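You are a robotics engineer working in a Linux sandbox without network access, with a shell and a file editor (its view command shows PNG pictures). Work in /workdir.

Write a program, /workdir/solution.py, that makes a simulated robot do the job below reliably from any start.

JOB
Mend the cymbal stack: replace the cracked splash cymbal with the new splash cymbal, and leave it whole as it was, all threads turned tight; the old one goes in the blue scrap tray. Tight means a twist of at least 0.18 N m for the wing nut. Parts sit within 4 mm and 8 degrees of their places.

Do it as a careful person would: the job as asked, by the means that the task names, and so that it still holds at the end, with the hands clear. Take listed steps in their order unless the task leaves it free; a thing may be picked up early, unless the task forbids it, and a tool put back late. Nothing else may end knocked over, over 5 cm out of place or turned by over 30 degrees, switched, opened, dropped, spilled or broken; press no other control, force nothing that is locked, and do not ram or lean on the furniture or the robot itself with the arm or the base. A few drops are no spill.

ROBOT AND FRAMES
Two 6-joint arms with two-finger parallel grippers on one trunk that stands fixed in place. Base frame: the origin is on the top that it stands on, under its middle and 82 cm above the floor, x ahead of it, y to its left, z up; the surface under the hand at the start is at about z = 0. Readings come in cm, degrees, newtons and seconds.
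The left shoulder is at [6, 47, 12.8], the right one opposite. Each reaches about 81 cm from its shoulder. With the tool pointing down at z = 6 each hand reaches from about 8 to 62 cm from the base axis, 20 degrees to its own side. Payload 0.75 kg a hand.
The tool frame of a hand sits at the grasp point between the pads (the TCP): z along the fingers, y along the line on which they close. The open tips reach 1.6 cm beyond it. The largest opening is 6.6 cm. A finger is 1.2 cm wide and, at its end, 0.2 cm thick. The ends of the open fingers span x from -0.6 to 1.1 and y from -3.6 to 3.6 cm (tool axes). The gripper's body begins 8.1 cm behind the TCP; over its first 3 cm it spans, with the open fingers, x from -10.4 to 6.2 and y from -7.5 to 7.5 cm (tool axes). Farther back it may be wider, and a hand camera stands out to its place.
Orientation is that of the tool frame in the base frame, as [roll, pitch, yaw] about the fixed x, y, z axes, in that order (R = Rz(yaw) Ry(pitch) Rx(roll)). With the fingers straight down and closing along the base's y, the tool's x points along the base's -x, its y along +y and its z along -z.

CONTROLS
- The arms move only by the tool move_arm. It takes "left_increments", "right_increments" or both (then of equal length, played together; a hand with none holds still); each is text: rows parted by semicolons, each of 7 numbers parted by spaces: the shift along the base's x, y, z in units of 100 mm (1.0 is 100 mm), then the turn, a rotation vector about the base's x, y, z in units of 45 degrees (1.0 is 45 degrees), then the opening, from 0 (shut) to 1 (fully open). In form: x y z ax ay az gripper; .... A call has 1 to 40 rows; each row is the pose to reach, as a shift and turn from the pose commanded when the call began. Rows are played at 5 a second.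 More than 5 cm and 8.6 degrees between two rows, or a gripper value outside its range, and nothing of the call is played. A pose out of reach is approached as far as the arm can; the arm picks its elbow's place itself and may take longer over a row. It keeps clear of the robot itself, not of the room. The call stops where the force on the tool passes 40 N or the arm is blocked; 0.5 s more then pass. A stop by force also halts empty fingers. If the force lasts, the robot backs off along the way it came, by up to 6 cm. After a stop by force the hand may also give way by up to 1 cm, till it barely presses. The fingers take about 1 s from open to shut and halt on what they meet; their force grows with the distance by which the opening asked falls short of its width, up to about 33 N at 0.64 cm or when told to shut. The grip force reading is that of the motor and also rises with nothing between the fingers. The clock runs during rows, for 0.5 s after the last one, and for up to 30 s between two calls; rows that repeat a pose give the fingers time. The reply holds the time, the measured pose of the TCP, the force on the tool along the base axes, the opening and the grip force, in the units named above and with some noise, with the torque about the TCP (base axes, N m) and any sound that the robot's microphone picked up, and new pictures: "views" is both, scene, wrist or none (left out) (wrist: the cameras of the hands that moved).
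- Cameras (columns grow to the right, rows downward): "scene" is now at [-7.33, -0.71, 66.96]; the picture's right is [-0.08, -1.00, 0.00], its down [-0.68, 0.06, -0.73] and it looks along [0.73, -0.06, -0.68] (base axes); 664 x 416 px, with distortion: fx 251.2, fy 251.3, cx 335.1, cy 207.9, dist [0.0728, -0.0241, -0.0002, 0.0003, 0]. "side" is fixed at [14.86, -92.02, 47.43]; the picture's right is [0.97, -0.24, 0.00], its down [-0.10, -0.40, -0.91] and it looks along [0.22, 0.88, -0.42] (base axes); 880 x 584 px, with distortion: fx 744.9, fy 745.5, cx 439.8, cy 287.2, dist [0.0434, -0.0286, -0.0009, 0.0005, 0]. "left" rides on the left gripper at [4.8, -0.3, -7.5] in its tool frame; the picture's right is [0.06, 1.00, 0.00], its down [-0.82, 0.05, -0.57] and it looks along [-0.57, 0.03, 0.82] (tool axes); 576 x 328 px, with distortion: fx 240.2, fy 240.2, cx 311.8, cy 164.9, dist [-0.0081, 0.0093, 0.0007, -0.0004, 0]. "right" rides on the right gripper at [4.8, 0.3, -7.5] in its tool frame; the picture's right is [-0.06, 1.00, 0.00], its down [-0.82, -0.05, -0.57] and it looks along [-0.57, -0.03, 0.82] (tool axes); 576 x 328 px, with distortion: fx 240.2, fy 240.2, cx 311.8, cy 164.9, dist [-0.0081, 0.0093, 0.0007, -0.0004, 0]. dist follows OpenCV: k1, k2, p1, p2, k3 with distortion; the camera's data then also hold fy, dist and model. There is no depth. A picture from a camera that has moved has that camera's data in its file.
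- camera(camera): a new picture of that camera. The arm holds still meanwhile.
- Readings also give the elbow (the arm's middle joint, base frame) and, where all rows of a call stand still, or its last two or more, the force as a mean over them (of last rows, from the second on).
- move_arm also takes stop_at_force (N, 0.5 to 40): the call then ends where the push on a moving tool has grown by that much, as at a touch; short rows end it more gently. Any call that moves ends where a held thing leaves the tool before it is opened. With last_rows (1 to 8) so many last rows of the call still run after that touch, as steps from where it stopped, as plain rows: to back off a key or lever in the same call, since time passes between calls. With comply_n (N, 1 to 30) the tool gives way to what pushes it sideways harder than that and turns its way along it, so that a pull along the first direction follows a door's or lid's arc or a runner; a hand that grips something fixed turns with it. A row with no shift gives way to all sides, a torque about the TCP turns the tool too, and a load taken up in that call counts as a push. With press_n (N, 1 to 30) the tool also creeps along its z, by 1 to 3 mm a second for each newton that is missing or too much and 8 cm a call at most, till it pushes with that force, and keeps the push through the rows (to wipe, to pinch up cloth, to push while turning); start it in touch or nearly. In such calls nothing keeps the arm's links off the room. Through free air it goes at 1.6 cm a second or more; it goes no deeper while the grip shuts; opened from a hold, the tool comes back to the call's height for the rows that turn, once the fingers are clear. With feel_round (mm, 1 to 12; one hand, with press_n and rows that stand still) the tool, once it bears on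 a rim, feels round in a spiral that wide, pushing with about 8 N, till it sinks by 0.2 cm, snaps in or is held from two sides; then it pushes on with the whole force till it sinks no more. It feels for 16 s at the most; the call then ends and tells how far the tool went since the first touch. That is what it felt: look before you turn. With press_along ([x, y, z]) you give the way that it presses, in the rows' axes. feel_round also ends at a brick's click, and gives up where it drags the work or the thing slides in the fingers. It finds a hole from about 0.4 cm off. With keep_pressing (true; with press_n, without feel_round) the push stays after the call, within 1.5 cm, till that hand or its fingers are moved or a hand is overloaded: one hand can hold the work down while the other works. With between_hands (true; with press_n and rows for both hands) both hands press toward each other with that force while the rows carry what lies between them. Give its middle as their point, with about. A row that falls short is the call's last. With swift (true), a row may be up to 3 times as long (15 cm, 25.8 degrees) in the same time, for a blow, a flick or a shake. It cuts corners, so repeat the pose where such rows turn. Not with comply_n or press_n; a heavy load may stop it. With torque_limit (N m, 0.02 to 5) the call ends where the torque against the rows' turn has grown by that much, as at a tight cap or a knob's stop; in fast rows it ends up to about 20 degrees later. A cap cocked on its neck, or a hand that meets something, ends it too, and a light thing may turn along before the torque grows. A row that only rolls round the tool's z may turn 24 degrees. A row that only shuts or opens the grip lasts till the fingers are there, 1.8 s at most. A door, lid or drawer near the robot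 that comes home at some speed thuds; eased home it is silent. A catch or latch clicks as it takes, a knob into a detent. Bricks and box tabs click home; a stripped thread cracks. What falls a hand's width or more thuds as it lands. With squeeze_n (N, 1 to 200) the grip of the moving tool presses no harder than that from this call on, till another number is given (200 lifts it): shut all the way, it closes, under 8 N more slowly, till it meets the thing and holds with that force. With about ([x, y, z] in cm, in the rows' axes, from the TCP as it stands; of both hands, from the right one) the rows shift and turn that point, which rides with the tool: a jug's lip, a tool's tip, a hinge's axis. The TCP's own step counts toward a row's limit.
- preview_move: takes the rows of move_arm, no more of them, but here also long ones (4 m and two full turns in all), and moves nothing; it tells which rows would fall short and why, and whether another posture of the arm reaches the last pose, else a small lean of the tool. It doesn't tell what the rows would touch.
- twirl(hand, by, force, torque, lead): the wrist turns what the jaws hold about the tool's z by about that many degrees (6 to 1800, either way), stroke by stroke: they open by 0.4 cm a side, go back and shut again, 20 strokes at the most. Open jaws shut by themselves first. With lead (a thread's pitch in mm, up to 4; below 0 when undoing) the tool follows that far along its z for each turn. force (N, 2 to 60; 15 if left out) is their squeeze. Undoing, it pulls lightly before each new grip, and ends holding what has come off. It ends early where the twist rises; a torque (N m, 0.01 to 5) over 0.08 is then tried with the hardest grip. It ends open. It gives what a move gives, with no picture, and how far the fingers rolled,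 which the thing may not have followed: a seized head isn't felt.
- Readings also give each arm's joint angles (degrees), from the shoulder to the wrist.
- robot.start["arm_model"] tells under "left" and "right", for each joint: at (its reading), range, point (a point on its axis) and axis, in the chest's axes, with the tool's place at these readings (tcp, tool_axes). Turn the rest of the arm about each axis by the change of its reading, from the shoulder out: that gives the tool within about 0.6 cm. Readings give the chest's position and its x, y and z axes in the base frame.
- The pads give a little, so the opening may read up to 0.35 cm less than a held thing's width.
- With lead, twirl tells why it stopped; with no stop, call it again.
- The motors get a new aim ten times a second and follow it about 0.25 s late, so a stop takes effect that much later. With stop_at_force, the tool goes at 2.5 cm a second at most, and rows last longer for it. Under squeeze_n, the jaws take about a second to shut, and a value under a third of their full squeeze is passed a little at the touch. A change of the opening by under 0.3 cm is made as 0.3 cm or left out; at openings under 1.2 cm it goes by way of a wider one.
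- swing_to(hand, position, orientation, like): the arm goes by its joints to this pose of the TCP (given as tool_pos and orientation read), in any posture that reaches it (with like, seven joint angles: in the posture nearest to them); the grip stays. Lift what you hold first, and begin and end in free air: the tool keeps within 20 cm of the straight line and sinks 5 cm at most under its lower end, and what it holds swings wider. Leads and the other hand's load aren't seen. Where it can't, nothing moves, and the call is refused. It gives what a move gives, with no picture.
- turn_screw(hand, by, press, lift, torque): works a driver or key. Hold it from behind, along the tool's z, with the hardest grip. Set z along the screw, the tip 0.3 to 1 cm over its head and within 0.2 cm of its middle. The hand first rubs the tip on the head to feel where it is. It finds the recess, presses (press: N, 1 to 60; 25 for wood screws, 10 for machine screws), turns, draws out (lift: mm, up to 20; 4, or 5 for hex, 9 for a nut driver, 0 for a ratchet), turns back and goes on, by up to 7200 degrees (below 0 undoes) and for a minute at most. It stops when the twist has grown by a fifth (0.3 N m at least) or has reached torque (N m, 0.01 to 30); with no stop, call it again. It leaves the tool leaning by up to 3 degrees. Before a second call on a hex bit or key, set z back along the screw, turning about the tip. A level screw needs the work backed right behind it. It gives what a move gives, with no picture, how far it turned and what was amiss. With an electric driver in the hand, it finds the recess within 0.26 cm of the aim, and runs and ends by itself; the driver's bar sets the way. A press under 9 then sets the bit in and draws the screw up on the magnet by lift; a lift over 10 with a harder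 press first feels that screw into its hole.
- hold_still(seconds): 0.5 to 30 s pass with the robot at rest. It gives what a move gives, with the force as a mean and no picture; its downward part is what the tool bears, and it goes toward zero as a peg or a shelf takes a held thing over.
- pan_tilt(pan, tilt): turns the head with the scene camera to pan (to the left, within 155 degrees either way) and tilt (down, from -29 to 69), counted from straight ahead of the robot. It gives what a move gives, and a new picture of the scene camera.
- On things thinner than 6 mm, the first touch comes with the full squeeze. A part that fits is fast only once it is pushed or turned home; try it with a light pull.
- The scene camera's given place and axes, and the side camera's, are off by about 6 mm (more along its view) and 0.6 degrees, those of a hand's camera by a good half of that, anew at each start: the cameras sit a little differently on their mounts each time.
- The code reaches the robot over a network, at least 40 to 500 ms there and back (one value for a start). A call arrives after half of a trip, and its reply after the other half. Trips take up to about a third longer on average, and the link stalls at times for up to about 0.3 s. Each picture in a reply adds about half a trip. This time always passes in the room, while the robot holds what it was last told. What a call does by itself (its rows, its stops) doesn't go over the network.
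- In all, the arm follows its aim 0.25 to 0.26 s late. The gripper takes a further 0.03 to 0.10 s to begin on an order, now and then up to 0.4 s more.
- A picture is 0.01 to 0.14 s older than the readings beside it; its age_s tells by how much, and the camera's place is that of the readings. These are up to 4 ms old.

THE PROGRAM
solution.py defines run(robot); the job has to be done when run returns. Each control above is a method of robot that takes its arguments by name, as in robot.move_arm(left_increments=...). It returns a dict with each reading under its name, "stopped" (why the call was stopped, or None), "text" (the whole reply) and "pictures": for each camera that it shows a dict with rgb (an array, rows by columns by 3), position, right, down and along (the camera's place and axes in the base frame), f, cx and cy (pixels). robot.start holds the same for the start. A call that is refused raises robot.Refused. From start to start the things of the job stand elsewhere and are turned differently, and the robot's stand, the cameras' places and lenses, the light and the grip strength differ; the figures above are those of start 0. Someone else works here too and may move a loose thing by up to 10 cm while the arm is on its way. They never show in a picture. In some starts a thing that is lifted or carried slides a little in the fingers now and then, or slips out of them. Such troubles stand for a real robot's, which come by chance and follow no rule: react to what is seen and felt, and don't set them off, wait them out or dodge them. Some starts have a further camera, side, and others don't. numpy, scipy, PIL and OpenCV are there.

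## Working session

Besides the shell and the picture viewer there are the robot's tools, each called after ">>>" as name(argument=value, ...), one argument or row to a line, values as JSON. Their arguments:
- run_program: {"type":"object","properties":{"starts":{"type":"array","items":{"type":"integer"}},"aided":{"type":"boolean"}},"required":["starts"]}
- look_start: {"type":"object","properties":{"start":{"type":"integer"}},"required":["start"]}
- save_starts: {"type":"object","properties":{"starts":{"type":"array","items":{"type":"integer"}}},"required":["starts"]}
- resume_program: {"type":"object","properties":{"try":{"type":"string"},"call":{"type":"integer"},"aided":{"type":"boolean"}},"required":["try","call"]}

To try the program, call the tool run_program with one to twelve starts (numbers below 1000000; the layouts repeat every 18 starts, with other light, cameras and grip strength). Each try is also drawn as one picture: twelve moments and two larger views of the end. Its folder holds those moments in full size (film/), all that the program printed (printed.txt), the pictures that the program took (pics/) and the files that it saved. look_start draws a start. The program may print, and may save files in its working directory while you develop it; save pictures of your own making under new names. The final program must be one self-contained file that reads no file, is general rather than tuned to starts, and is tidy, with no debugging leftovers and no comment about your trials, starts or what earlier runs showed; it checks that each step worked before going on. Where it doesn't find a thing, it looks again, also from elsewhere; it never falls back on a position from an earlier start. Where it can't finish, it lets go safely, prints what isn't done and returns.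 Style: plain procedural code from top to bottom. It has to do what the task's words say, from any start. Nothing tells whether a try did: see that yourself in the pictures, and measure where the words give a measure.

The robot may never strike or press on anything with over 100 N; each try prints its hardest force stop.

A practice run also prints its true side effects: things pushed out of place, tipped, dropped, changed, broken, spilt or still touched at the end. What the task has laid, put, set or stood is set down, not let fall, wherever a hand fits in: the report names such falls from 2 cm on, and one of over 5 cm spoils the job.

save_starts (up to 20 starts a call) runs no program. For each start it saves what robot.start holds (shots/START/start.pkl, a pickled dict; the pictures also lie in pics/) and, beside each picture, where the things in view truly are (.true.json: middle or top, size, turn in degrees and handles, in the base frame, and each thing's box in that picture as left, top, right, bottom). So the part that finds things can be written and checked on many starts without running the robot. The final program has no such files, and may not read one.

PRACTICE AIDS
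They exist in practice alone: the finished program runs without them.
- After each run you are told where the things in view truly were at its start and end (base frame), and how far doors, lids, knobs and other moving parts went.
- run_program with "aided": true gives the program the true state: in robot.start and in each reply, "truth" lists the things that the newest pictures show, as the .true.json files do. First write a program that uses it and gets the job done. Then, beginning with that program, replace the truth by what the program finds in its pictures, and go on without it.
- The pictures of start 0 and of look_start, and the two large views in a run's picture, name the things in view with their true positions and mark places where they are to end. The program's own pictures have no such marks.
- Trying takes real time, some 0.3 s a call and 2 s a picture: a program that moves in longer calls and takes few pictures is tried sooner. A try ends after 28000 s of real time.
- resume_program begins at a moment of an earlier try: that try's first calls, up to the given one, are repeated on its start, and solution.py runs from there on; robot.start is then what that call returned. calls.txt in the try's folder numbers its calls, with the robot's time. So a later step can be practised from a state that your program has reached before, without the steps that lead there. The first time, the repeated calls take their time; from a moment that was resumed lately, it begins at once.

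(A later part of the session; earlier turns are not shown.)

```bash
cd /workdir && cat src/a_head.py src/b_arm.py src/c_room.py
```

```text
"""Mend the cymbal stack.

The stack is taken apart from the top (wing nut, bell cymbal, red felt, cracked splash), the
cracked splash is laid in the scrap tray, and the stack is built up again with the new splash.

Lengths are in cm and angles in degrees. A pose is a 4 x 4 matrix in the base frame. The joints
read a few degrees wrong, so each arm first learns its errors by looking at the cymbals.
"""
from itertools import product
from types import SimpleNamespace

import cv2
import numpy as np
from scipy.spatial import ConvexHull
from scipy.spatial.transform import Rotation

UP = np.array([0.0, 0.0, 1.0])
HANDS = ("left", "right")

# The parts. Places on the board are counted from the foot of the stand's rod, with x away from
# the robot; heights of a part are counted from its lowest point.
MAT_MIDDLE, MAT_SIZE, MAT_TOP = (-2.5, -0.5), (27.6, 73.7), 0.8
TRAY_MIDDLE, TRAY_WIDTH, TRAY_FLOOR, TRAY_TOP = (-2.5, -25.0), 23.4, 1.2, 3.5
NEW_PEG, SPARE_PEG = (1.0, 26.0), (-12.5, 13.0)
ROD_TOP = 13.0
NEW_RIM, SPLASH_RIM, FELT_SEAT, BELL_RIM, NUT_SEAT = 4.24, 6.15, 8.4, 9.13, 11.0
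SPLASH = SimpleNamespace(radius=10.0, height=2.2, slope=10.0)
BELL = SimpleNamespace(radius=7.0, height=1.85, slope=12.0)
THREAD_PITCH, THREAD_LENGTH = 0.125, 0.76
# The wrist's reading (N m) at which the nut counts as firm: 0.18, the wrist's friction and a margin.
FIRM = 0.3


class Unfinished(Exception):
    """The job cannot go on."""


class Missed(Exception):
    """A step did not work and can be tried again."""


# ---------------------------------------------------------------------------------- geometry

def unit(v):
    return np.asarray(v, float) / (np.linalg.norm(v) + 1e-12)


def cross(a, b):
    return np.array([a[1] * b[2] - a[2] * b[1], a[2] * b[0] - a[0] * b[2], a[0] * b[1] - a[1] * b[0]])


def rotation(vector):
    return cv2.Rodrigues(np.radians(np.asarray(vector, float)))[0]


def rotation_vector(matrix):
    return Rotation.from_matrix(matrix[:3, :3]).as_rotvec(degrees=True)


def pose_of(place=(0, 0, 0), axes=np.eye(3)):
    pose = np.eye(4)
    pose[:3, :3], pose[:3, 3] = axes, place
    return pose


def inverse(pose):
    return pose_of(-pose[:3, 3] @ pose[:3, :3], pose[:3, :3].T)


def carry(pose, points):
    return np.asarray(points, float) @ pose[:3, :3].T + pose[:3, 3]


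def shifted(pose, shift):
    return pose_of(pose[:3, 3] + shift, pose[:3, :3])


def turning(vector, pivot=(0, 0, 0)):
    axes = rotation(vector)
    return pose_of(pivot - axes @ np.asarray(pivot, float), axes)


def nudge(change, pivot):
    """The motion that turns by change[3:] about the pivot and shifts by change[:3]."""
    return shifted(turning(change[3:], pivot), change[:3])


def change_of(motion, pivot):
    return np.r_[carry(motion, pivot) - pivot, rotation_vector(motion)]


def difference(goal, pose):
    return np.r_[goal[:3, 3] - pose[:3, 3], rotation_vector(goal[:3, :3] @ pose[:3, :3].T)]


def between(first, last, share):
    return nudge(difference(last, first) * share, first[:3, 3]) @ first


def axes_from(z, x):
    z = unit(z)
    x = unit(x - z * np.dot(x, z))
    return np.column_stack([x, cross(z, x), z])


def heading(azimuth):
    return np.array([np.cos(np.radians(azimuth)), np.sin(np.radians(azimuth)), 0.0])


def azimuth_of(v):
    return np.degrees(np.arctan2(v[1], v[0]))


def angle_between(a, b):
    return np.degrees(np.arctan2(np.linalg.norm(cross(a, b)), np.dot(a, b)))


def angle_about(axis, a, b):
    return np.degrees(np.arctan2(axis @ cross(a, b), a @ b - (a @ axis) * (b @ axis)))


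def tool_axes(azimuth, pitch, roll):
    """Fingers toward the azimuth, pitched down; the camera is below at roll 0 and left at 90."""
    z = heading(azimuth) * np.cos(np.radians(pitch)) - UP * np.sin(np.radians(pitch))
    left = heading(azimuth + 90)
    return axes_from(z, cross(left, z) * np.cos(np.radians(roll)) + left * np.sin(np.radians(roll)))


# -------------------------------------------------------------------------------- the arms

JOINTS = [0, 1, 3, 4, 5, 6]
# Half the band within which friction keeps each joint from following its command.
PLAY = np.array([0.12, 0.58, 0.42, 0.16, 0.16, 0.18])
# How far each joint gives under the weight of a level upper arm, forearm and hand.
GIVE = np.array([[0, 0.9, 0, 0, 0, 0], [0, 0.55, 0.4, 0, 0, 0], [0, 0.15, 0.08, 0.48, 0.25, 0]])
# Likely size of an arm's errors: joint zeros, its foot's shift and lean, the camera's mount.
ERROR_SIZE = np.array([1.2, 1.0, 1.0, 3.0, 2.0, 2.0, 0.7, 0.7, 0.3, 0.4, 0.4, 0.3, 0.3, 0.3, 0.35, 0.35, 0.35])


def chain(arm, angles):
    """The tool's pose at these joint angles, with a point on each joint's axis and the axes."""
    motion, points, axes = np.eye(4), [], []
    for point, axis, angle in zip(arm.points, arm.axes, angles):
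        points.append(carry(motion, point))
        axes.append(motion[:3, :3] @ axis)
        motion = motion @ turning(axis * angle, point)
    return motion @ arm.tool, np.array(points), np.array(axes)


def jacobian(arm, angles):
    tool, points, axes = chain(arm, angles)
    return np.vstack([np.radians(np.cross(axes, tool[:3, 3] - points)).T, axes.T])


def droop(arm, angles):
    tool, points, axes = chain(arm, angles)
    links = np.array([unit(points[2] - points[1]), unit(points[4] - points[2]), tool[:3, 2]])
    return (GIVE * (np.cross(UP, links) @ axes.T)).sum(axis=0)


def footing(arm, errors):
    return nudge(np.r_[errors[6:11], 0], arm.points[0])


def true_tool(arm, angles=None, errors=None):
    angles = arm.angles if angles is None else angles
    errors = arm.errors if errors is None else errors
    return footing(arm, errors) @ chain(arm, angles + errors[:6])[0]


def true_camera(arm, angles, errors):
    return true_tool(arm, angles, errors) @ nudge(errors[11:], arm.mount[:3, 3]) @ arm.mount


def angles_for(arm, pose):
    """The joint readings at which the tool truly has this pose, or None."""
    pose = inverse(footing(arm, arm.errors)) @ pose
    shoulder, elbow, wrist = arm.points[[1, 2, 4]]
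    upper, fore, hand = elbow - shoulder, wrist - elbow, arm.tool[:3, 3] - wrist
    reach = pose[:3, 3] - pose[:3, 2] * np.linalg.norm(hand) - shoulder
    bend = (reach @ reach - upper @ upper - fore @ fore) / (2 * np.linalg.norm(upper) * np.linalg.norm(fore))
    if abs(bend) > 1:
        return None
    axes, q = arm.axes, np.zeros(6)
    q[0] = angle_about(axes[0], cross(axes[1], UP), reach)
    q[2] = np.degrees(np.arccos(bend)) - angle_about(axes[2], upper, fore)
    q[1] = angle_about(axes[1], upper + rotation(axes[2] * q[2]) @ fore, rotation(-axes[0] * q[0]) @ reach)
    rest = chain(arm, q)[0][:3, :3]
    rest = arm.tool[:3, :3] @ rest.T @ pose[:3, :3] @ arm.tool[:3, :3].T
    q[4] = angle_between(hand, rest @ hand)
    q[3] = angle_about(axes[3], rotation(axes[4] * q[4]) @ hand, rest @ hand)
    q[5] = angle_about(axes[5], axes[4], rotation(-axes[4] * q[4]) @ rotation(-axes[3] * q[3]) @ rest @ axes[4])
    for _ in range(2):
        slope = jacobian(arm, q)
        q += np.linalg.solve(slope.T @ slope + 1e-4 * np.eye(6), slope.T @ difference(pose, chain(arm, q)[0]))
    q -= arm.errors[:6]
    return q if (q > arm.limits[:, 0]).all() and (q < arm.limits[:, 1]).all() else None


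def set_up_arm(start, name):
    model = start["arm_model"][name]
    chest = pose_of(start["chest position"], axes_from(start["chest axes"][2], np.array(start["chest axes"][0])))
    arm = SimpleNamespace(name=name, side=1 if name == "left" else -1, limits=np.array(model["range"])[JOINTS])
    arm.points = carry(chest, np.array(model["point"])[JOINTS])
    arm.axes = np.array([chest[:3, :3] @ unit(model["axis"][i]) for i in JOINTS])
    arm.tool = chest @ pose_of(model["tcp"], axes_from(model["tool_axes"][2], np.array(model["tool_axes"][0])))
    at = np.array(model["at"])[JOINTS]
    arm.tool, arm.points, arm.axes = chain(arm, -at)
    arm.mount = inverse(chain(arm, at)[0]) @ given_pose(start["pictures"][name])
    arm.errors, arm.spread, arm.sightings = np.zeros(len(ERROR_SIZE)), np.diag(ERROR_SIZE ** 2), []
    arm.command, arm.in_step = at, False
    arm.opening, arm.held = 1.0, None
    return arm


def take_readings(cell, reply):
    """Keeps a reply's readings; the tool's place refines the coarsely rounded joint angles."""
    cell.reply = reply
    for arm in cell.arms.values():
        angles = np.array(reply[arm.name + "_joint angles"])[JOINTS]
        slope = jacobian(arm, angles)[:3]
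        miss = reply[arm.name + "_tool_pos"] - chain(arm, angles)[0][:3, 3]
        arm.angles = angles + slope.T @ np.linalg.solve(slope @ slope.T + 0.1 * np.eye(3), miss)
        arm.width = reply[arm.name + "_gripper_width"]
        arm.force = np.array(reply[arm.name + "_ft_force"])  #dev
        if arm.held and arm.width < arm.held.gripped_width / 2:
            trace("LOST", arm.held.name, arm.width, carry(true_tool(arm), arm.held.in_hand[:3, 3]))  #dev
            let_go(arm, None)
    return reply


def note_held(arm, part, in_hand):
    arm.held, part.pose, part.in_hand, part.gripped_width = part, None, in_hand, arm.width


def let_go(arm, pose):
    """Notes that the hand's part now rests at this pose, or somewhere unknown."""
    arm.held.pose, arm.held.last_place = pose, carry(true_tool(arm), arm.held.in_hand[:3, 3])
    arm.held = None


def send_rows(cell, arm, commands, openings, **options):
    """Plays commanded joint angles as rows. Returns why the call was stopped, or None."""
    first, openings = chain(arm, arm.command)[0], np.broadcast_to(openings, len(commands))
    rows, turn = [], np.zeros(3)
    for angles, opening in zip(commands, openings):
        change = difference(chain(arm, angles)[0], first)
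        turn = min(change[3:], change[3:] - 360 * unit(change[3:]), key=lambda v: np.linalg.norm(v - turn))
        rows.append(np.r_[change[:3] / 10, turn / 45, opening])
    text = "; ".join(" ".join(f"{value:.5f}" for value in row) for row in rows)
    part = arm.held
    reply = take_readings(cell, cell.robot.move_arm(views="none", **{arm.name + "_increments": text}, **options))
    arm.command, arm.opening = commands[-1], openings[-1]
    if reply["stopped"] or np.abs(arm.command - arm.angles).max() > 6:
        arm.command, arm.in_step = arm.angles - droop(arm, arm.angles), False
    if part and not arm.held:
        raise Missed(f"the {part.name} slipped out of the fingers")
    return reply["stopped"]


def get_in_step(cell, arm):
    """Rows count from the commanded pose, which is unknown after a stop: this sets it anew."""
    position, orientation, angles = (cell.reply[f"{arm.name}_{key}"] for key in ("tool_pos", "orientation", "joint angles"))
    arm.command, arm.in_step = arm.angles, True
    take_readings(cell, cell.robot.swing_to(hand=arm.name, position=position, orientation=orientation, like=angles))


def play(cell, arm, path, opening=None):
    """Leads the joints through a list of angles, each command ahead by the joint's friction band."""
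    lead = np.clip(arm.command + droop(arm, arm.angles) - arm.angles, -PLAY, PLAY)
    commands = [arm.command]
    for before, angles in zip([arm.angles] + list(path), path):
        lead = np.clip(lead + 4 * (angles - before), -PLAY, PLAY)
        commands += in_rows(arm, commands[-1], angles - droop(arm, angles) + lead, 4.5, 7.0)
    commands = commands[1:] + commands[-1:]
    while commands:
        count = 1
        while count < min(40, len(commands)) and angle_turned(arm, arm.command, commands[count]) < 110:
            count += 1
        stopped = send_rows(cell, arm, commands[:count], arm.opening if opening is None else opening)
        if stopped:
            return stopped
        commands = commands[count:]
    return None


def angle_turned(arm, first, last):
    return np.linalg.norm(difference(chain(arm, last)[0], chain(arm, first)[0])[3:])


def in_rows(arm, first, last, step=3.0, turn=6.0):
    """A straight line in joint space, cut into rows."""
    parts = 1 + int(np.abs(last - first).max() / 15)
    poses = [chain(arm, angles)[0] for angles in np.linspace(first, last, parts + 1)]
    steps = np.linalg.norm([difference(b, a).reshape(2, 3) for a, b in zip(poses, poses[1:])], axis=2)
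    return list(np.linspace(first, last, 2 + int(parts * (steps / [step, turn]).max()))[1:])


def line_of(arm, poses, step):
    """Joint angles along straight lines from the present pose through these poses."""
    path, before = [], true_tool(arm)
    for pose in poses:
        change = difference(pose, before)
        count = int(np.ceil(max(np.linalg.norm(change[:3]) / step, np.linalg.norm(change[3:]) / min(5, 4 * step), 1)))
        path += [angles_for(arm, between(before, pose, (k + 1) / count)) for k in range(count)]
        before = pose
    if any(angles is None for angles in path) or np.abs(np.diff([arm.angles] + path, axis=0)).max() > 40:
        raise Missed(f"the {arm.name} arm cannot follow a line that the step needs")
    return path


def glide(cell, arm, *poses, step=1.0, opening=None):
    if play(cell, arm, line_of(arm, poses, step), opening):
        raise Missed(f"the {arm.name} hand met something in its way")


def settle(cell, arm, pose, within=(0.08, 0.08, 0.25), point=(0, 0, 0)):
    """Trims the joints until this point of the tool is within these distances of its place.

    The shoulder and the elbow move in jerks, so they are left alone where the others can do it.
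    """
    point, allowed = np.asarray(point, float), np.r_[within, 1.2, 1.2, 1.2]
    for _ in range(12):
        tool = true_tool(arm)
        miss = change_of(pose @ inverse(tool), carry(tool, point)) / allowed
        if np.abs(miss).max() < 1:
            return True
        slope = jacobian(arm, arm.angles)
        slope[:3] += np.cross(np.radians(slope[3:]).T, tool[:3, :3] @ point).T
        for used in ([1, 0, 0, 1, 1, 1], [1, 0, 1, 1, 1, 1], [1, 1, 0, 1, 1, 1], [1, 1, 1, 1, 1, 1]):
            effect = slope * used / allowed[:, None]
            trim = np.linalg.solve(effect.T @ effect + 0.2 * np.eye(6), effect.T @ miss)
            if np.abs(miss - effect @ trim).max() < 0.65:
                break
        ahead = arm.command + droop(arm, arm.angles) - arm.angles
        slack = np.sign(trim) * np.maximum(0, 0.9 * PLAY - np.sign(trim) * ahead)
        change = np.where(np.abs(trim) > 0.04, slack + 0.75 * trim, 0)
        shares = np.linspace(0, 1, 4 + int(np.abs(change).max()))[1:]
        if send_rows(cell, arm, [arm.command + change * share for share in [*shares, 1]], arm.opening):
            break
    trace("settle failed", miss)  #dev
    return False


def twist_of(arm, angles=None):
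    """The last joint's angle, counted clockwise as seen from behind the hand."""
    return (arm.angles if angles is None else angles)[5] * np.sign(arm.axes[5] @ arm.tool[:3, 2])


def roll_hand(cell, arm, angle, step=15.0, rests=1, **options):
    """Turns the last joint alone, clockwise as seen from behind the hand."""
    count = max(1, int(np.ceil(abs(angle) / (step if arm.in_step else min(step, 8)))))
    turns = np.outer(np.minimum(np.arange(count + rests) + 1, count) / count, np.eye(6)[5] * twist_of(arm, [angle] * 6))
    return send_rows(cell, arm, arm.command + turns, arm.opening, **options)


def set_fingers(cell, arm, opening, rows=2, **options):
    return send_rows(cell, arm, [arm.command] * rows, opening, **options)


# ---------------------------------------------------------------------- keeping clear of things

# Points on the hand's surface in the tool frame: rail, cameras and wrist.
HAND_POINTS = np.array(
    [(x, y, z) for x in (-2.4, 2.4) for y in (-7.5, -3.7, 0, 3.7, 7.5) for z in (-7.9, -10.9)]
    + [(x, y, z) for x in (-10.4, -7) for y in (-2.5, 2.5) for z in (-9, -14.5)]
    + [(6.2, y, z) for y in (-1.3, 1.3) for z in (-7, -10)]
    + [(x, y, z) for x in (-3.2, 3.2) for y in (-3, 3) for z in (-14, -18, -22)], float)
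# Sections through a finger: z, the span along x, and the thickness outward from the pad.
FINGER_SECTIONS = np.array([(-6.2, -2.4, 2.6, 2.5), (-4.2, -2.0, 3.0, 2.5), (-1.5, -1.4, 1.8, 1.3), (1.7, -0.45, 0.95, 0.25)])
FINGER = np.array([(np.interp(z, *FINGER_SECTIONS.T[[0, x]]), out * np.interp(z, *FINGER_SECTIONS.T[[0, 3]]), z)
                   for z in (1.7, 0.7, -0.4, -1.5, -2.8, -4.2, -6.2) for x in (1, 2) for out in (0, 1)])


def finger_points(width, side):
    return (FINGER + [0, width / 2, 0]) * [1, side, 1]


def both_fingers(width):
    return np.vstack([finger_points(width, 1), finger_points(width, -1)])


def cylinder_gap(points, middle, radius, low, high):
    across = np.hypot(points[:, 0] - middle[0], points[:, 1] - middle[1]) - radius
    along = np.maximum(low - points[:, 2], points[:, 2] - high)
    return np.where((across > 0) & (along > 0), np.hypot(across, along), np.maximum(across, along))


def rod_gap(points, first, last, radius):
    share = np.clip((points - first) @ (last - first) / np.sum((last - first) ** 2), 0, 1)
    return np.linalg.norm(points - first - share[:, None] * (last - first), axis=1) - radius


def part_gap(part, points):
    local = carry(inverse(part.pose), points)
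    out = np.hypot(local[:, 0], local[:, 1])
    top = np.interp(out, [3.0, 4.5, part.radius], [part.height, 0.6 * part.height, 0.2]) if part.is_cymbal else part.height
    return cylinder_gap(local, (0, 0), part.radius, 0, top)


def hand_points(arm, tool, fingers=True):
    points = [HAND_POINTS]
    if fingers:
        points.append(both_fingers(max(arm.width, 6.6 * arm.opening)))
        if arm.held:
            points.append(carry(arm.held.in_hand, arm.held.hull))
    return carry(tool, np.vstack(points))


def things_gap(cell, points, but=None):
    """How far these points stay from the stand, the pegs, the tray's walls and the parts."""
    local = carry(inverse(cell.board), points)
    gaps = [cylinder_gap(local, cell.stand, 6.6, 0, 3.5), cylinder_gap(local, cell.stand, 0.6, 0, ROD_TOP),
            cylinder_gap(local, NEW_PEG, 1.6, 0, 7.5), cylinder_gap(local, SPARE_PEG, 1.6, 0, 6.5)]
    x, y, z = carry(inverse(cell.tray), points).T
    gaps.append(np.maximum(np.abs(np.maximum(np.abs(x), np.abs(y)) - TRAY_WIDTH / 2 + 0.1) - 0.2, z - TRAY_TOP))
    gaps += [part_gap(part, points) for part in cell.parts if part.pose is not None and part is not but]
    return min(gap.min() for gap in gaps)


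def floor_under(cell, points):
    over_tray = np.abs(carry(inverse(cell.tray), points)[..., :2]).max(axis=-1) < TRAY_WIDTH / 2
    on_mat = (np.abs(carry(inverse(cell.board), points)[..., :2] - MAT_MIDDLE) < np.array(MAT_SIZE) / 2).all(axis=-1)
    return np.where(over_tray, TRAY_FLOOR, np.where(on_mat, MAT_TOP, 0.0))


def room_gap(cell, points):
    """How far these points stay from the table, the things on it, the leaflet, the wall and the mast."""
    x, y, z = carry(inverse(cell.board), points).T
    gaps = [z - MAT_TOP, rod_gap(points, np.zeros(3), cell.mast_top, 3.0), cylinder_gap(points, (0, 0), 5.5, 0, 9),
            np.maximum.reduce([0.83 * (13 - x) + 0.55 * z, z - 27, np.abs(y) - 34]), 33 - x]
    gaps += [cylinder_gap(points, arm.points[0], 11, 0, 9) for arm in cell.arms.values()]
    return min(things_gap(cell, points), *(gap.min() for gap in gaps))


def clearance(cell, arm, angles, fingers=True):
    """The least room that the arm has at these angles; joints near a limit count as little room."""
    tool = true_tool(arm, angles)
    points = hand_points(arm, tool, fingers)
    joints = chain(arm, angles)[1]
    gaps = [room_gap(cell, points), room_gap(cell, joints[2:5]) - 3.5,
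            rod_gap(points, joints[0], joints[1], 5.0).min(), rod_gap(points, joints[1], joints[2], 3.5).min(),
            (angles[4] - 12) / 2, (117 - angles[4]) / 2, (angles[2] - 20) / 2, (158 - angles[2]) / 2,
            (angles - arm.limits[:, 0]).min() / 2, (arm.limits[:, 1] - angles).min() / 2]
    other = other_arm(cell, arm)
    joints = chain(other, other.angles)[1]
    gaps += [rod_gap(points, joints[i], joints[j], 4.5).min() for i, j in ((1, 2), (2, 4))]
    others = hand_points(other, true_tool(other), fingers)
    gaps.append(np.sqrt(((points[:, None] - others) ** 2).sum(axis=2).min()) - 2)
    return min(gaps)


def room_at(cell, arm, pose, fingers=True):
    """The arm's clearance with the tool at this pose; none if it is out of reach."""
    angles = angles_for(arm, pose)
    return 0.0 if angles is None else clearance(cell, arm, angles, fingers)


def other_arm(cell, arm):
    return cell.arms["left" if arm.name == "right" else "right"]


def line_is_clear(cell, arm, first, last, least):
    """The line keeps 2.5 cm of room; near an end, no less than that end has."""
    count = int(np.abs((last - first) * [1, 1, 1, 0.5, 0.5, 0.3]).max() / 2.5) + 2
    for k in sorted(range(1, count), key=lambda k: k % 4):
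        wanted = min(2.5, least[0] - 0.2 + 0.3 * k, least[1] - 0.2 + 0.3 * (count - k))
        if clearance(cell, arm, first + (last - first) * k / count) < wanted:
            return False
    return True


def detours(arm, first, goal):
    """Postures that lie beside and above the direct way, the nearest first."""
    chance = np.random.default_rng(0)
    ends = true_tool(arm, first), true_tool(arm, goal)
    vias = []
    for share in chance.uniform(-0.1, 1.1, 200):
        pose = between(*ends, share)
        vias.append(angles_for(arm, nudge(np.r_[chance.normal([0, 0, 7], 5), chance.normal(0, 12, 3)], pose[:3, 3]) @ pose))
        vias.append(first + (goal - first) * share + chance.normal([0, -8, -8, 0, 0, 0], 15))

    def length(via):
        place = true_tool(arm, via)[:3, 3]
        return sum(np.linalg.norm(place - end[:3, 3]) + 0.15 * np.linalg.norm(via - angles)
                   for end, angles in zip(ends, (first, goal)))

    return sorted((via for via in vias if via is not None), key=length)


def route(cell, arm, goal):
    """Corners in joint space of a clear way to the goal, or None."""
    first = arm.angles
    room = clearance(cell, arm, first), clearance(cell, arm, goal)
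    if line_is_clear(cell, arm, first, goal, room):
        return [goal]
    ends = [[], []]
    for via in detours(arm, first, goal):
        if clearance(cell, arm, via) < 3:
            continue
        reached = line_is_clear(cell, arm, first, via, (room[0], 3)), line_is_clear(cell, arm, via, goal, (3, room[1]))
        if all(reached):
            return [via, goal]
        for end in (0, 1):
            if reached[end]:
                ends[end].append(via)
                for partner in ends[1 - end][:3]:
                    if line_is_clear(cell, arm, via, partner, (3, 3)):
                        return [via, partner, goal] if end == 0 else [partner, via, goal]
    return None


def travel(cell, arm, pose, opening=None):
    """Takes the tool to the pose by a clear way."""
    for _ in range(3):
        if not arm.in_step:
            get_in_step(cell, arm)
        goal = angles_for(arm, pose)
        corners = None if goal is None else route(cell, arm, goal)
        if corners is None:
            trace("no route", arm.angles, goal, clearance(cell, arm, arm.angles), goal is not None and clearance(cell, arm, goal))  #dev
            break
        step = 2.0 if arm.held else 3.0
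        path = sum((in_rows(arm, a, b, step) for a, b in zip([arm.angles] + corners, corners)), [])
        stopped = play(cell, arm, path, opening)
        if not stopped and np.linalg.norm(true_tool(arm)[:3, 3] - pose[:3, 3]) < 1.5:
            return
    raise Missed(f"the {arm.name} arm finds no clear way")
```

```bash
cd /workdir && cat src/g_handle.py
```

```text
# ------------------------------------------------------------------------ taking and setting down

def plan_of(poses, room=9.0, **details):
    return SimpleNamespace(poses=poses, room=room, **details)


def best_plan(cell, arm, plans, enough=2.5):
    """The first of these plans whose tool poses all leave enough room, else the roomiest."""
    best = plan_of([], 0.6)
    for plan in plans:
        path = []
        for pose in plan.poses:
            angles = angles_for(arm, pose) if plan.room > best.room else None
            if angles is None or (path and np.abs(angles - path[-1]).max() > 60):
                break
            plan.room = min(plan.room, clearance(cell, arm, angles, fingers=False))
            path.append(angles)
        if len(path) == len(plan.poses) and plan.room > best.room:
            best = plan
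        if best.room >= enough:
            break
    trace("plan", arm.name, {k: v for k, v in vars(best).items() if np.isscalar(v)})  #dev
    if not best.poses:
        raise Missed(f"the {arm.name} arm has no room for the next move")
    return best


def azimuths(arm, place, step=15, first=0):
    """All headings of the hand, from the one straight out from the shoulder."""
    outward = azimuth_of(place - arm.points[0]) + first
    return [outward + turn for turn in sorted(range(-180, 180, step), key=abs)]


def backed(pose, distance):
    return pose @ pose_of((0, 0, -distance))


def held_at(part, place, azimuth, tilt=0.0):
    """The tool pose that holds the part's entry at this place, its far side tilted down."""
    x, z = part.in_hand[0, :3], part.in_hand[2, :3]
    ahead = z if abs(z[2]) < 0.95 else -x
    axes = rotation(heading(azimuth + 90) * tilt) @ rotation(UP * (azimuth - azimuth_of(ahead)))
    return pose_of(place - axes[:, 2] * part.entry, axes) @ inverse(part.in_hand)


def take_hold(cell, arm, part, in_hand, widths):
    """Shuts the fingers, and checks by their opening that the part is between them."""
    opening = arm.opening
    set_fingers(cell, arm, 0.0, rows=4, squeeze_n=200 if part.is_cymbal else part.squeeze)
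    trace("shut", part.name, arm.width, cell.reply[arm.name + "_gripper_force"])  #dev
    if not widths[0] < arm.width < widths[1]:
        set_fingers(cell, arm, opening)
        return False
    note_held(arm, part, in_hand)
    return True


def finger_room(cell, part, poses, opening):
    points = np.vstack([carry(pose, both_fingers(6.6 * opening)) for pose in poses])
    if (points[:, 2] - floor_under(cell, points)).min() < 0.15:
        return 0.0
    return 9.0 if on_rod(cell, part) and not part.is_cymbal else 3 * things_gap(cell, points, but=part)


def small_grips(cell, arm, part):
    """Ways to grip the felt by its side, or the nut by its wings' ends or, failing that, by one wing's faces."""
    place = part.pose[:3, 3]
    if part is cell.felt:
        spins = [azimuth - azimuth_of(part.pose[:3, 0]) for azimuth in azimuths(arm, place, 20)]
        ways = [(spin, (0, 0, 1.5), (0, pitch, roll), 0.9, (2.3, 3.6), 9)
                for roll in (0, 180) for pitch in (60, 75, 45, 90) for spin in spins]
    else:
        turns = list(product((0, 180), (90, 75, 60, 48), (0, 180)))
        ways = [(spin, (0, 0, 1.8), (0, pitch, roll), 0.5, (4.8, 5.5), 9) for roll, pitch, spin in turns]
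        ways += [(spin, (0, -2.0, 1.9), (90, pitch, roll), 0.8, (0.25, 0.7), 1.3 if roll else 1.1)
                 for roll, pitch, spin in turns]
    outward = azimuth_of(cell.board[:3, 3] - arm.points[0])
    for margin, (spin, middle, attitude, back, widths, merit) in product((1.6, 0.8), ways):
        pose = part.pose @ turning(UP * spin) @ backed(pose_of(middle, tool_axes(*attitude)), back)
        away = shifted(pose, UP * (ROD_TOP + 2.5 - place[2])) if on_rod(cell, part) else backed(shifted(pose, UP), 5)
        past_rod = pose_of(on_stand(cell, ROD_TOP + 5)[:3, 3] + 3 * heading(outward), tool_axes(outward, *attitude[1:]))
        opening = min(1.0, (widths[1] + margin) / 6.6)
        room = min(merit, 2 * margin, 1.5 + room_at(cell, arm, past_rod, fingers=False),
                   finger_room(cell, part, [pose, backed(pose, 2), backed(pose, 4)], opening))
        yield plan_of([backed(pose, 5), pose, away], room, spin=spin, opening=opening, widths=widths)


def pick_small(cell, arm, part):
    plan = best_plan(cell, arm, small_grips(cell, arm, part))
    expected = part.pose
    travel(cell, arm, plan.poses[0], plan.opening)
    if not see_again(cell, look(cell, arm.name), part):
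        part.pose = None
        raise Missed(f"the {part.name} is not where it was")
    if np.linalg.norm(part.pose[:3, 3] - expected[:3, 3]) > 0.8:
        raise Missed(f"the {part.name} has moved")
    hover, grip, away = (part.pose @ inverse(expected) @ pose for pose in plan.poses)
    from_rod = on_rod(cell, part)
    glide(cell, arm, backed(grip, 2.5), grip, step=0.6)
    settle(cell, arm, grip, (0.12, 0.12, 0.2))
    set_fingers(cell, arm, min(plan.opening, (plan.widths[1] + 0.4) / 6.6))
    in_hand = inverse(true_tool(arm)) @ part.pose @ turning(UP * plan.spin)
    if not take_hold(cell, arm, part, shifted(in_hand, [0, -in_hand[1, 3], 0]), plan.widths):
        glide(cell, arm, hover)
        raise Missed(f"the fingers missed the {part.name}")
    tool = true_tool(arm)
    if from_rod:
        glide(cell, arm, shifted(tool, UP * (away[2, 3] - tool[2, 3])), step=0.3)
    else:
        glide(cell, arm, shifted(tool, UP), away, step=0.5)
    see_held(cell, arm)


def loose(arm):
    """The opening that frees the part in the fingers."""
    return min(1.0, (arm.width + 2.2) / 6.6)


def standing_at(part, place, azimuth):
    """The tool pose that stands the part at this place, or as near above it as the fingertips allow."""
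    pose = held_at(part, place, azimuth)
    return shifted(pose, UP * max(0, place[2] + 0.2 - carry(pose, both_fingers(6.6))[:, 2].min()))


def park(cell, arm):
    """Stands the nut or the felt on the mat in front of the stack."""
    part = arm.held
    spots = [(-13, 1), (-13, -7), (-13, 6)] if part is cell.felt else [(-13, -7), (-13, 6.5), (-13, 1)]
    plans = []
    for spot in spots:
        place = on_board(cell, *spot, MAT_TOP)[:3, 3]
        room = things_gap(cell, part.hull + place)
        for azimuth in azimuths(arm, place):
            pose = standing_at(part, place, azimuth)
            plans.append(plan_of([shifted(pose, UP * 4), pose, backed(pose, 5)], place=place, azimuth=azimuth,
                                 room=min(2 * room, finger_room(cell, part, [shifted(pose, UP * 0.3)], loose(arm)))))
    plan = best_plan(cell, arm, plans)
    travel(cell, arm, plan.poses[0])
    see_held(cell, arm)
    pose = standing_at(part, plan.place, plan.azimuth)
    glide(cell, arm, shifted(pose, UP * 0.5))
    settle(cell, arm, shifted(pose, UP * 0.5), (0.3, 0.3, 0.2))
    glide(cell, arm, shifted(pose, -UP * 0.15), step=0.2)
    release_small(cell, arm, MAT_TOP)


def release_small(cell, arm, height):
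    part, tool = arm.held, true_tool(arm)
    pose = tool @ part.in_hand
    let_go(arm, pose_of([*pose[:2, 3], height], rotation(UP * azimuth_of(pose[:3, 0]))))
    set_fingers(cell, arm, loose(arm))
    glide(cell, arm, backed(tool, 5), step=0.7)
    if not see_again(cell, look(cell, arm.name), part):
        part.pose = None
        raise Missed(f"the {part.name} did not stay where it was set")
    if abs(part.pose[2, 3] - height) < 0.5:
        part.pose[2, 3] = height


# A cymbal is pinched by its rim, one finger under it. It is tipped for this, so that the hand
# stays above the table. If it sags in the pinch it is tipped farther, but no more than is needed:
# each tilt comes with the most room that it is credited with.

TIP = 20.0
TILTS = {TIP: 9.0, 24.0: 1.3, 28.0: 1.2, 33.0: 1.1, 40.0: 1.0}
PINCH_WIDTHS = (0.07, 0.45)


def pinch_on(part, azimuth, roll):
    """The tool's pose in the frame of a cymbal that it pinches."""
    axes = tool_axes(azimuth, -part.slope, roll)
    return pose_of(-part.radius * heading(azimuth) + axes[:, 2] * 0.6, axes)


def lower_tip_at(tip, azimuth, pitch, roll):
    """The pose of the open hand whose lower fingertip is at this place."""
    axes = tool_axes(azimuth, pitch, roll)
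    return pose_of(tip - axes @ [0, -3.3 * np.sign(axes[2, 1]), 1.6], axes)


def scoop_poses(part, pose, azimuth, pitch, roll):
    """The open hand's way to having its lower fingertip under the rim of a resting cymbal."""
    ahead = unit(heading(azimuth) - pose[:3, 2] * (heading(azimuth) @ pose[:3, 2]))
    tip = pose[:3, 3] + ahead * (2.0 - part.radius) - UP * (0.45 + 2.0 * np.tan(np.radians(pitch)))
    under = lower_tip_at(tip, azimuth, pitch, roll)
    return [shifted(under, UP * 4 - 3 * heading(azimuth)), shifted(under, -3 * heading(azimuth)), under]


def cymbal_grips(cell, part, headings):
    entry = carry(part.pose, UP * part.entry)
    lift = ROD_TOP + 3 - entry[2] if on_rod(cell, part) else 7
    for azimuth, pitch, roll in product(headings, (18, 26), (90, -90)):
        tipping = turning(heading(azimuth + 90) * TIP, entry + 1.5 * heading(azimuth))
        pinch = tipping @ pose_of(entry - UP * part.entry) @ pinch_on(part, azimuth, roll)
        poses = scoop_poses(part, part.pose, azimuth, pitch, roll) + [pinch, shifted(pinch, UP * lift)]
        yield plan_of(poses, azimuth=azimuth, pitch=pitch, roll=roll)


def see_cymbal(cell, arm, part, lean):
    if not any(see_again(cell, look(cell, name), part, 0.2, lean) for name in (arm.name, "scene")):
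        part.pose = None
        raise Missed(f"the {part.name} is not where it should be")


def pick_cymbal(cell, arm, part):
    headings = [-arm.side * (90 + turn) for turn in sorted(range(-60, 61, 10), key=abs)]
    plan = best_plan(cell, arm, cymbal_grips(cell, part, headings))
    travel(cell, arm, plan.poses[0], 1.0)
    see_cymbal(cell, arm, part, 3.0)
    plan = next(other for other in cymbal_grips(cell, part, [plan.azimuth])
                if (other.pitch, other.roll) == (plan.pitch, plan.roll))
    hover, before, under, pinch, lifted = plan.poses
    glide(cell, arm, before)
    settle(cell, arm, before, (0.2, 0.2, 0.15))
    glide(cell, arm, under, step=0.5)
    glide(cell, arm, pinch, opening=0.4, step=0.4)
    if not take_hold(cell, arm, part, inverse(pinch_on(part, plan.azimuth, plan.roll)), PINCH_WIDTHS):
        glide(cell, arm, under, before, hover, opening=1.0, step=0.5)
        raise Missed(f"the fingers missed the {part.name}")
    part.roll = plan.roll
    glide(cell, arm, lifted, step=0.3)


def thread_onto_rod(cell, arm, over_rod):
    """Lowers the held part's hole over the rod's end, feeling round for it if it catches there."""
    part = arm.held
    glide(cell, arm, over_rod(ROD_TOP + 1.3), step=0.6)
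    see_held(cell, arm)
    glide(cell, arm, over_rod(ROD_TOP + 0.4), step=0.25)
    settle(cell, arm, over_rod(ROD_TOP + 0.4), (0.07, 0.07, 0.25), carry(part.in_hand, UP * part.entry))
    in_hand, pressing = part.in_hand, over_rod(ROD_TOP - 1.0)
    glide(cell, arm, pressing, step=0.2)
    for radius in (0.25, 0.4, 0.55, None):
        see_held(cell, arm)
        trace("entry", entry_of(cell, part), arm.force)  #dev
        if entry_of(cell, part)[2] < ROD_TOP - 0.5:
            return np.linalg.norm(entry_of(cell, part)[:2]) < 0.6
        if radius:
            glide(cell, arm, *(shifted(pressing, radius * heading(turn)) for turn in range(0, 400, 45)), pressing, step=0.2)
    part.in_hand = in_hand
    return False


def put_on_rod(cell, arm, height):
    """Slides the held part down the rod until it rests at this height, and lets go of it."""
    part = arm.held
    seat, lowest = on_stand(cell, height), height + part.entry + (0.4 if part.is_cymbal else -0.1)

    def over_rod(level, way):
        return held_at(part, on_stand(cell, level)[:3, 3], *way)

    def plans():
        for tilt, azimuth in product(TILTS if part.is_cymbal else [0.0], azimuths(arm, seat[:3, 3], 10)):
            high, low = over_rod(ROD_TOP + 3, (azimuth, tilt)), over_rod(lowest, (azimuth, tilt))
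            away = scoop_poses(part, seat, azimuth, 14, part.roll)[::-1] if part.is_cymbal else [backed(low, 5)]
            yield plan_of([high, low] + away, TILTS.get(tilt, 9.0), way=(azimuth, tilt))

    plan = best_plan(cell, arm, plans())
    travel(cell, arm, plan.poses[0])
    if not thread_onto_rod(cell, arm, lambda level: over_rod(level, plan.way)):
        glide(cell, arm, over_rod(ROD_TOP + 3, plan.way), step=0.4)
        raise Missed(f"the {part.name} did not go over the rod")
    glide(cell, arm, over_rod(lowest, plan.way), step=0.25)
    trace("lowest", entry_of(cell, part), arm.force)  #dev
    if part.is_cymbal:
        let_go(arm, seat)
        set_fingers(cell, arm, 0.5)
        under, before, hover = plan.poses[2:]
        glide(cell, arm, under, opening=1.0, step=0.3)
        glide(cell, arm, before, hover, step=0.6)
        see_cymbal(cell, arm, part, 4.0)
    else:
        release_small(cell, arm, height)
    if not on_rod(cell, part):
        raise Missed(f"the {part.name} is not on the rod")


def nudge_level(cell, arm, part):
    """A cymbal lies askew while its hole hangs on the rod's sleeve: a push at its low side frees it."""
    stand_by(cell, other_arm(cell, arm))
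    for push in range(5):
        lean = part.pose[:3, 2]
        if angle_between(lean, UP) < 2.5:
            return
        low = unit(lean * [1, 1, 0])
        rim = on_stand(cell, part.pose[2, 3] - part.radius * (lean @ low))[:3, 3] + low * part.radius
        plans = []
        for pitch, azimuth in product((70, 55, 85), azimuths(arm, rim)):
            axes = tool_axes(azimuth, pitch, 0)
            fingers = both_fingers(0) @ axes.T
            fingers -= UP * (fingers[:, 2].min() + 0.7)
            pose = pose_of(rim + fingers[0] - axes @ FINGER[0] - low * (fingers[fingers[:, 2] < 0.4] @ low).min(), axes)
            poses = [shifted(pose, low + UP * 4), shifted(pose, low), shifted(pose, -low * (0.55 + 0.15 * push))]
            plans.append(plan_of(poses, finger_room(cell, part, poses, 0.0)))
        above, beside, pushing = best_plan(cell, arm, plans).poses
        travel(cell, arm, above, 0.0)
        glide(cell, arm, beside, step=0.6)
        settle(cell, arm, beside, (0.2, 0.2, 0.15), UP * 1.6)
        glide(cell, arm, pushing, step=0.15)
        trace("push", carry(inverse(cell.board), carry(true_tool(arm), UP * 1.6)), carry(inverse(cell.board), carry(pushing, UP * 1.6)))  #dev
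        glide(cell, arm, beside, above, step=0.5)
        stand_by(cell, arm)
        if not see_again(cell, look(cell, "scene"), part, 0.2, 3.0, [on_stand(cell, part.seat), part.pose]):
            break
    raise Missed(f"the {part.name} does not lie level")


def stand_by(cell, arm):
    """Takes the hand, with what it holds, out of the other hand's way."""
    x, y, z = true_tool(arm)[:3, 3]
    if y * arm.side > 30 and z > 24 and (arm.held or arm.opening == 1):
        return None
    if not arm.held:
        return travel(cell, arm, rest_pose(arm), 1.0)
    places = [np.array([x, y * arm.side, z]) for z in (24, 28) for y in (32, 26) for x in (30, 34)]
    plans = (plan_of([held_at(arm.held, place, azimuth, 35)]) for place in places for azimuth in azimuths(arm, place)[:3])
    return travel(cell, arm, best_plan(cell, arm, plans, 3).poses[0])


def hand_over(cell, giver):
    """Passes the cymbal to the other hand, which pinches the opposite side of its rim."""
    part, taker = giver.held, other_arm(cell, giver)
    stand_by(cell, taker)
    plans = []
    for x, z, turn in product((30, 34, 38), (24, 28), (80, 70, 60)):
        place, azimuth = np.array([x, 0, z]), turn * giver.side
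        pinch = pose_of(place - UP * part.entry) @ pinch_on(part, azimuth, 90)
        if all(room_at(cell, taker, backed(pinch, distance), fingers=False) > 2.5 for distance in (0, 6)):
            plans.append(plan_of([held_at(part, place, -azimuth)], azimuth=azimuth))
    plan = best_plan(cell, giver, plans)
    travel(cell, giver, plan.poses[0])
    see_held(cell, giver)
    pose = pose_now(cell, part)
    grip = pinch_on(part, plan.azimuth, 90)
    pinch = pose_of(pose[:3, 3], axes_from(pose[:3, 2], heading(0))) @ grip
    travel(cell, taker, backed(pinch, 6), 1.0)
    glide(cell, taker, pinch)
    settle(cell, taker, pinch, (0.2, 0.2, 0.15))
    if giver.held is not part or not take_hold(cell, taker, part, inverse(grip), PINCH_WIDTHS):
        glide(cell, taker, backed(pinch, 6))
        raise Missed(f"the {taker.name} hand did not get hold of the {part.name}")
    giver.held, part.roll = None, 90
    set_fingers(cell, giver, 1.0)
    glide(cell, giver, backed(true_tool(giver), 6))


def laying_plans(part, ground, headings):
    """The far rim is set on the ground and the near rim is let down on the lower finger.

    That finger then stands up and leaves toward a corner, where the rim cannot follow it.
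    """
    for tilt, azimuth in product(TILTS, headings):
        ahead, aside = heading(azimuth), heading(azimuth + 90)
        far = ground[:3, 3] + ahead * (part.radius + 0.5)
        near = far - ahead * 2 * part.radius
        down = held_at(part, far, azimuth, tilt + 1)
        rim = carry(down @ part.in_hand, part.hull[:18])
        lowest = rim[rim[:, 2].argmin()]
        down = shifted(down, far - lowest + aside * (aside @ (lowest - rim.mean(axis=0))))
        corners = carry(ground, 0.92 * part.radius * np.array(list(product((-1, 1), (-1, 1), [0]))))
        corner = corners[(corners @ ahead).argmin()]
        tips = [(near + ahead * 2.7 + UP * 0.41 * part.radius, 24), (near + ahead * 1.8 + UP * 2.0, 45),
                (near + ahead + UP * 1.2, 62), (corner + UP * 1.1, 70), (corner + UP * 7, 70)]
        yield plan_of([shifted(down, UP * 6), shifted(down, UP * 0.7), down]
                      + [lower_tip_at(tip, azimuth, pitch, part.roll) for tip, pitch in tips],
                      TILTS[tilt], azimuth=azimuth, ground=ground)


def lay_flat(cell, arm, plan):
    glide(cell, arm, plan.poses[1])
    settle(cell, arm, plan.poses[1], (0.2, 0.2, 0.2))
    glide(cell, arm, plan.poses[2], step=0.2)
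    let_go(arm, plan.ground)
    set_fingers(cell, arm, 0.4)
    for pose in plan.poses[3:]:
        glide(cell, arm, pose, opening=1.0, step=0.5)
    stand_by(cell, arm)


def lay_in_tray(cell, arm):
    part = arm.held

    def plans(*headings):
        return laying_plans(part, cell.tray @ pose_of(UP * TRAY_FLOOR), headings)

    see_held(cell, arm)
    see_tray(cell)
    plan = best_plan(cell, arm, plans(110, 100, 120, 90, 130, 80, 70, 60))
    travel(cell, arm, plan.poses[0])
    see_held(cell, arm)
    moved = see_tray(cell)
    if moved is None or moved > 1.5:
        stand_by(cell, arm)
        raise Missed("the scrap tray is not where it was")
    lay_flat(cell, arm, best_plan(cell, arm, plans(plan.azimuth)))
    if not see_again(cell, look(cell, "scene"), part, 1.0, 2.0) or not in_tray(cell, part):
        raise Missed(f"the {part.name} does not lie flat in the tray")


def lay_aside(cell, arm):
    """Lays the held cymbal on the table beside the board."""
    headings = [-arm.side * turn for turn in range(-60, 121, 30)]
    grounds = [on_board(cell, x, y * arm.side, 0) for y in (50, 55) for x in (5, 10, 0, 15)]
    plan = best_plan(cell, arm, (plan for ground in grounds for plan in laying_plans(arm.held, ground, headings)))
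    travel(cell, arm, plan.poses[0])
    lay_flat(cell, arm, plan)


def back_off(cell, arm):
    """After a mishap: lets go of anything on the rod, and draws the hand back from the work."""
    part = arm.held
    if part and not round_rod(cell, part):
        return
    if part:
        drop = max(0, entry_of(cell, part)[2] - part.seat - part.entry - 0.5)
        play(cell, arm, line_of(arm, [shifted(true_tool(arm), -UP * drop)], 0.3))
        let_go(arm, None)
    if clearance(cell, arm, arm.angles) < 2.5:
        set_fingers(cell, arm, 1.0)
        for distance in (6, 4, 2):
            if room_at(cell, arm, backed(true_tool(arm), distance), fingers=False) > 0.3:
                return glide(cell, arm, backed(true_tool(arm), distance), step=0.6)
```

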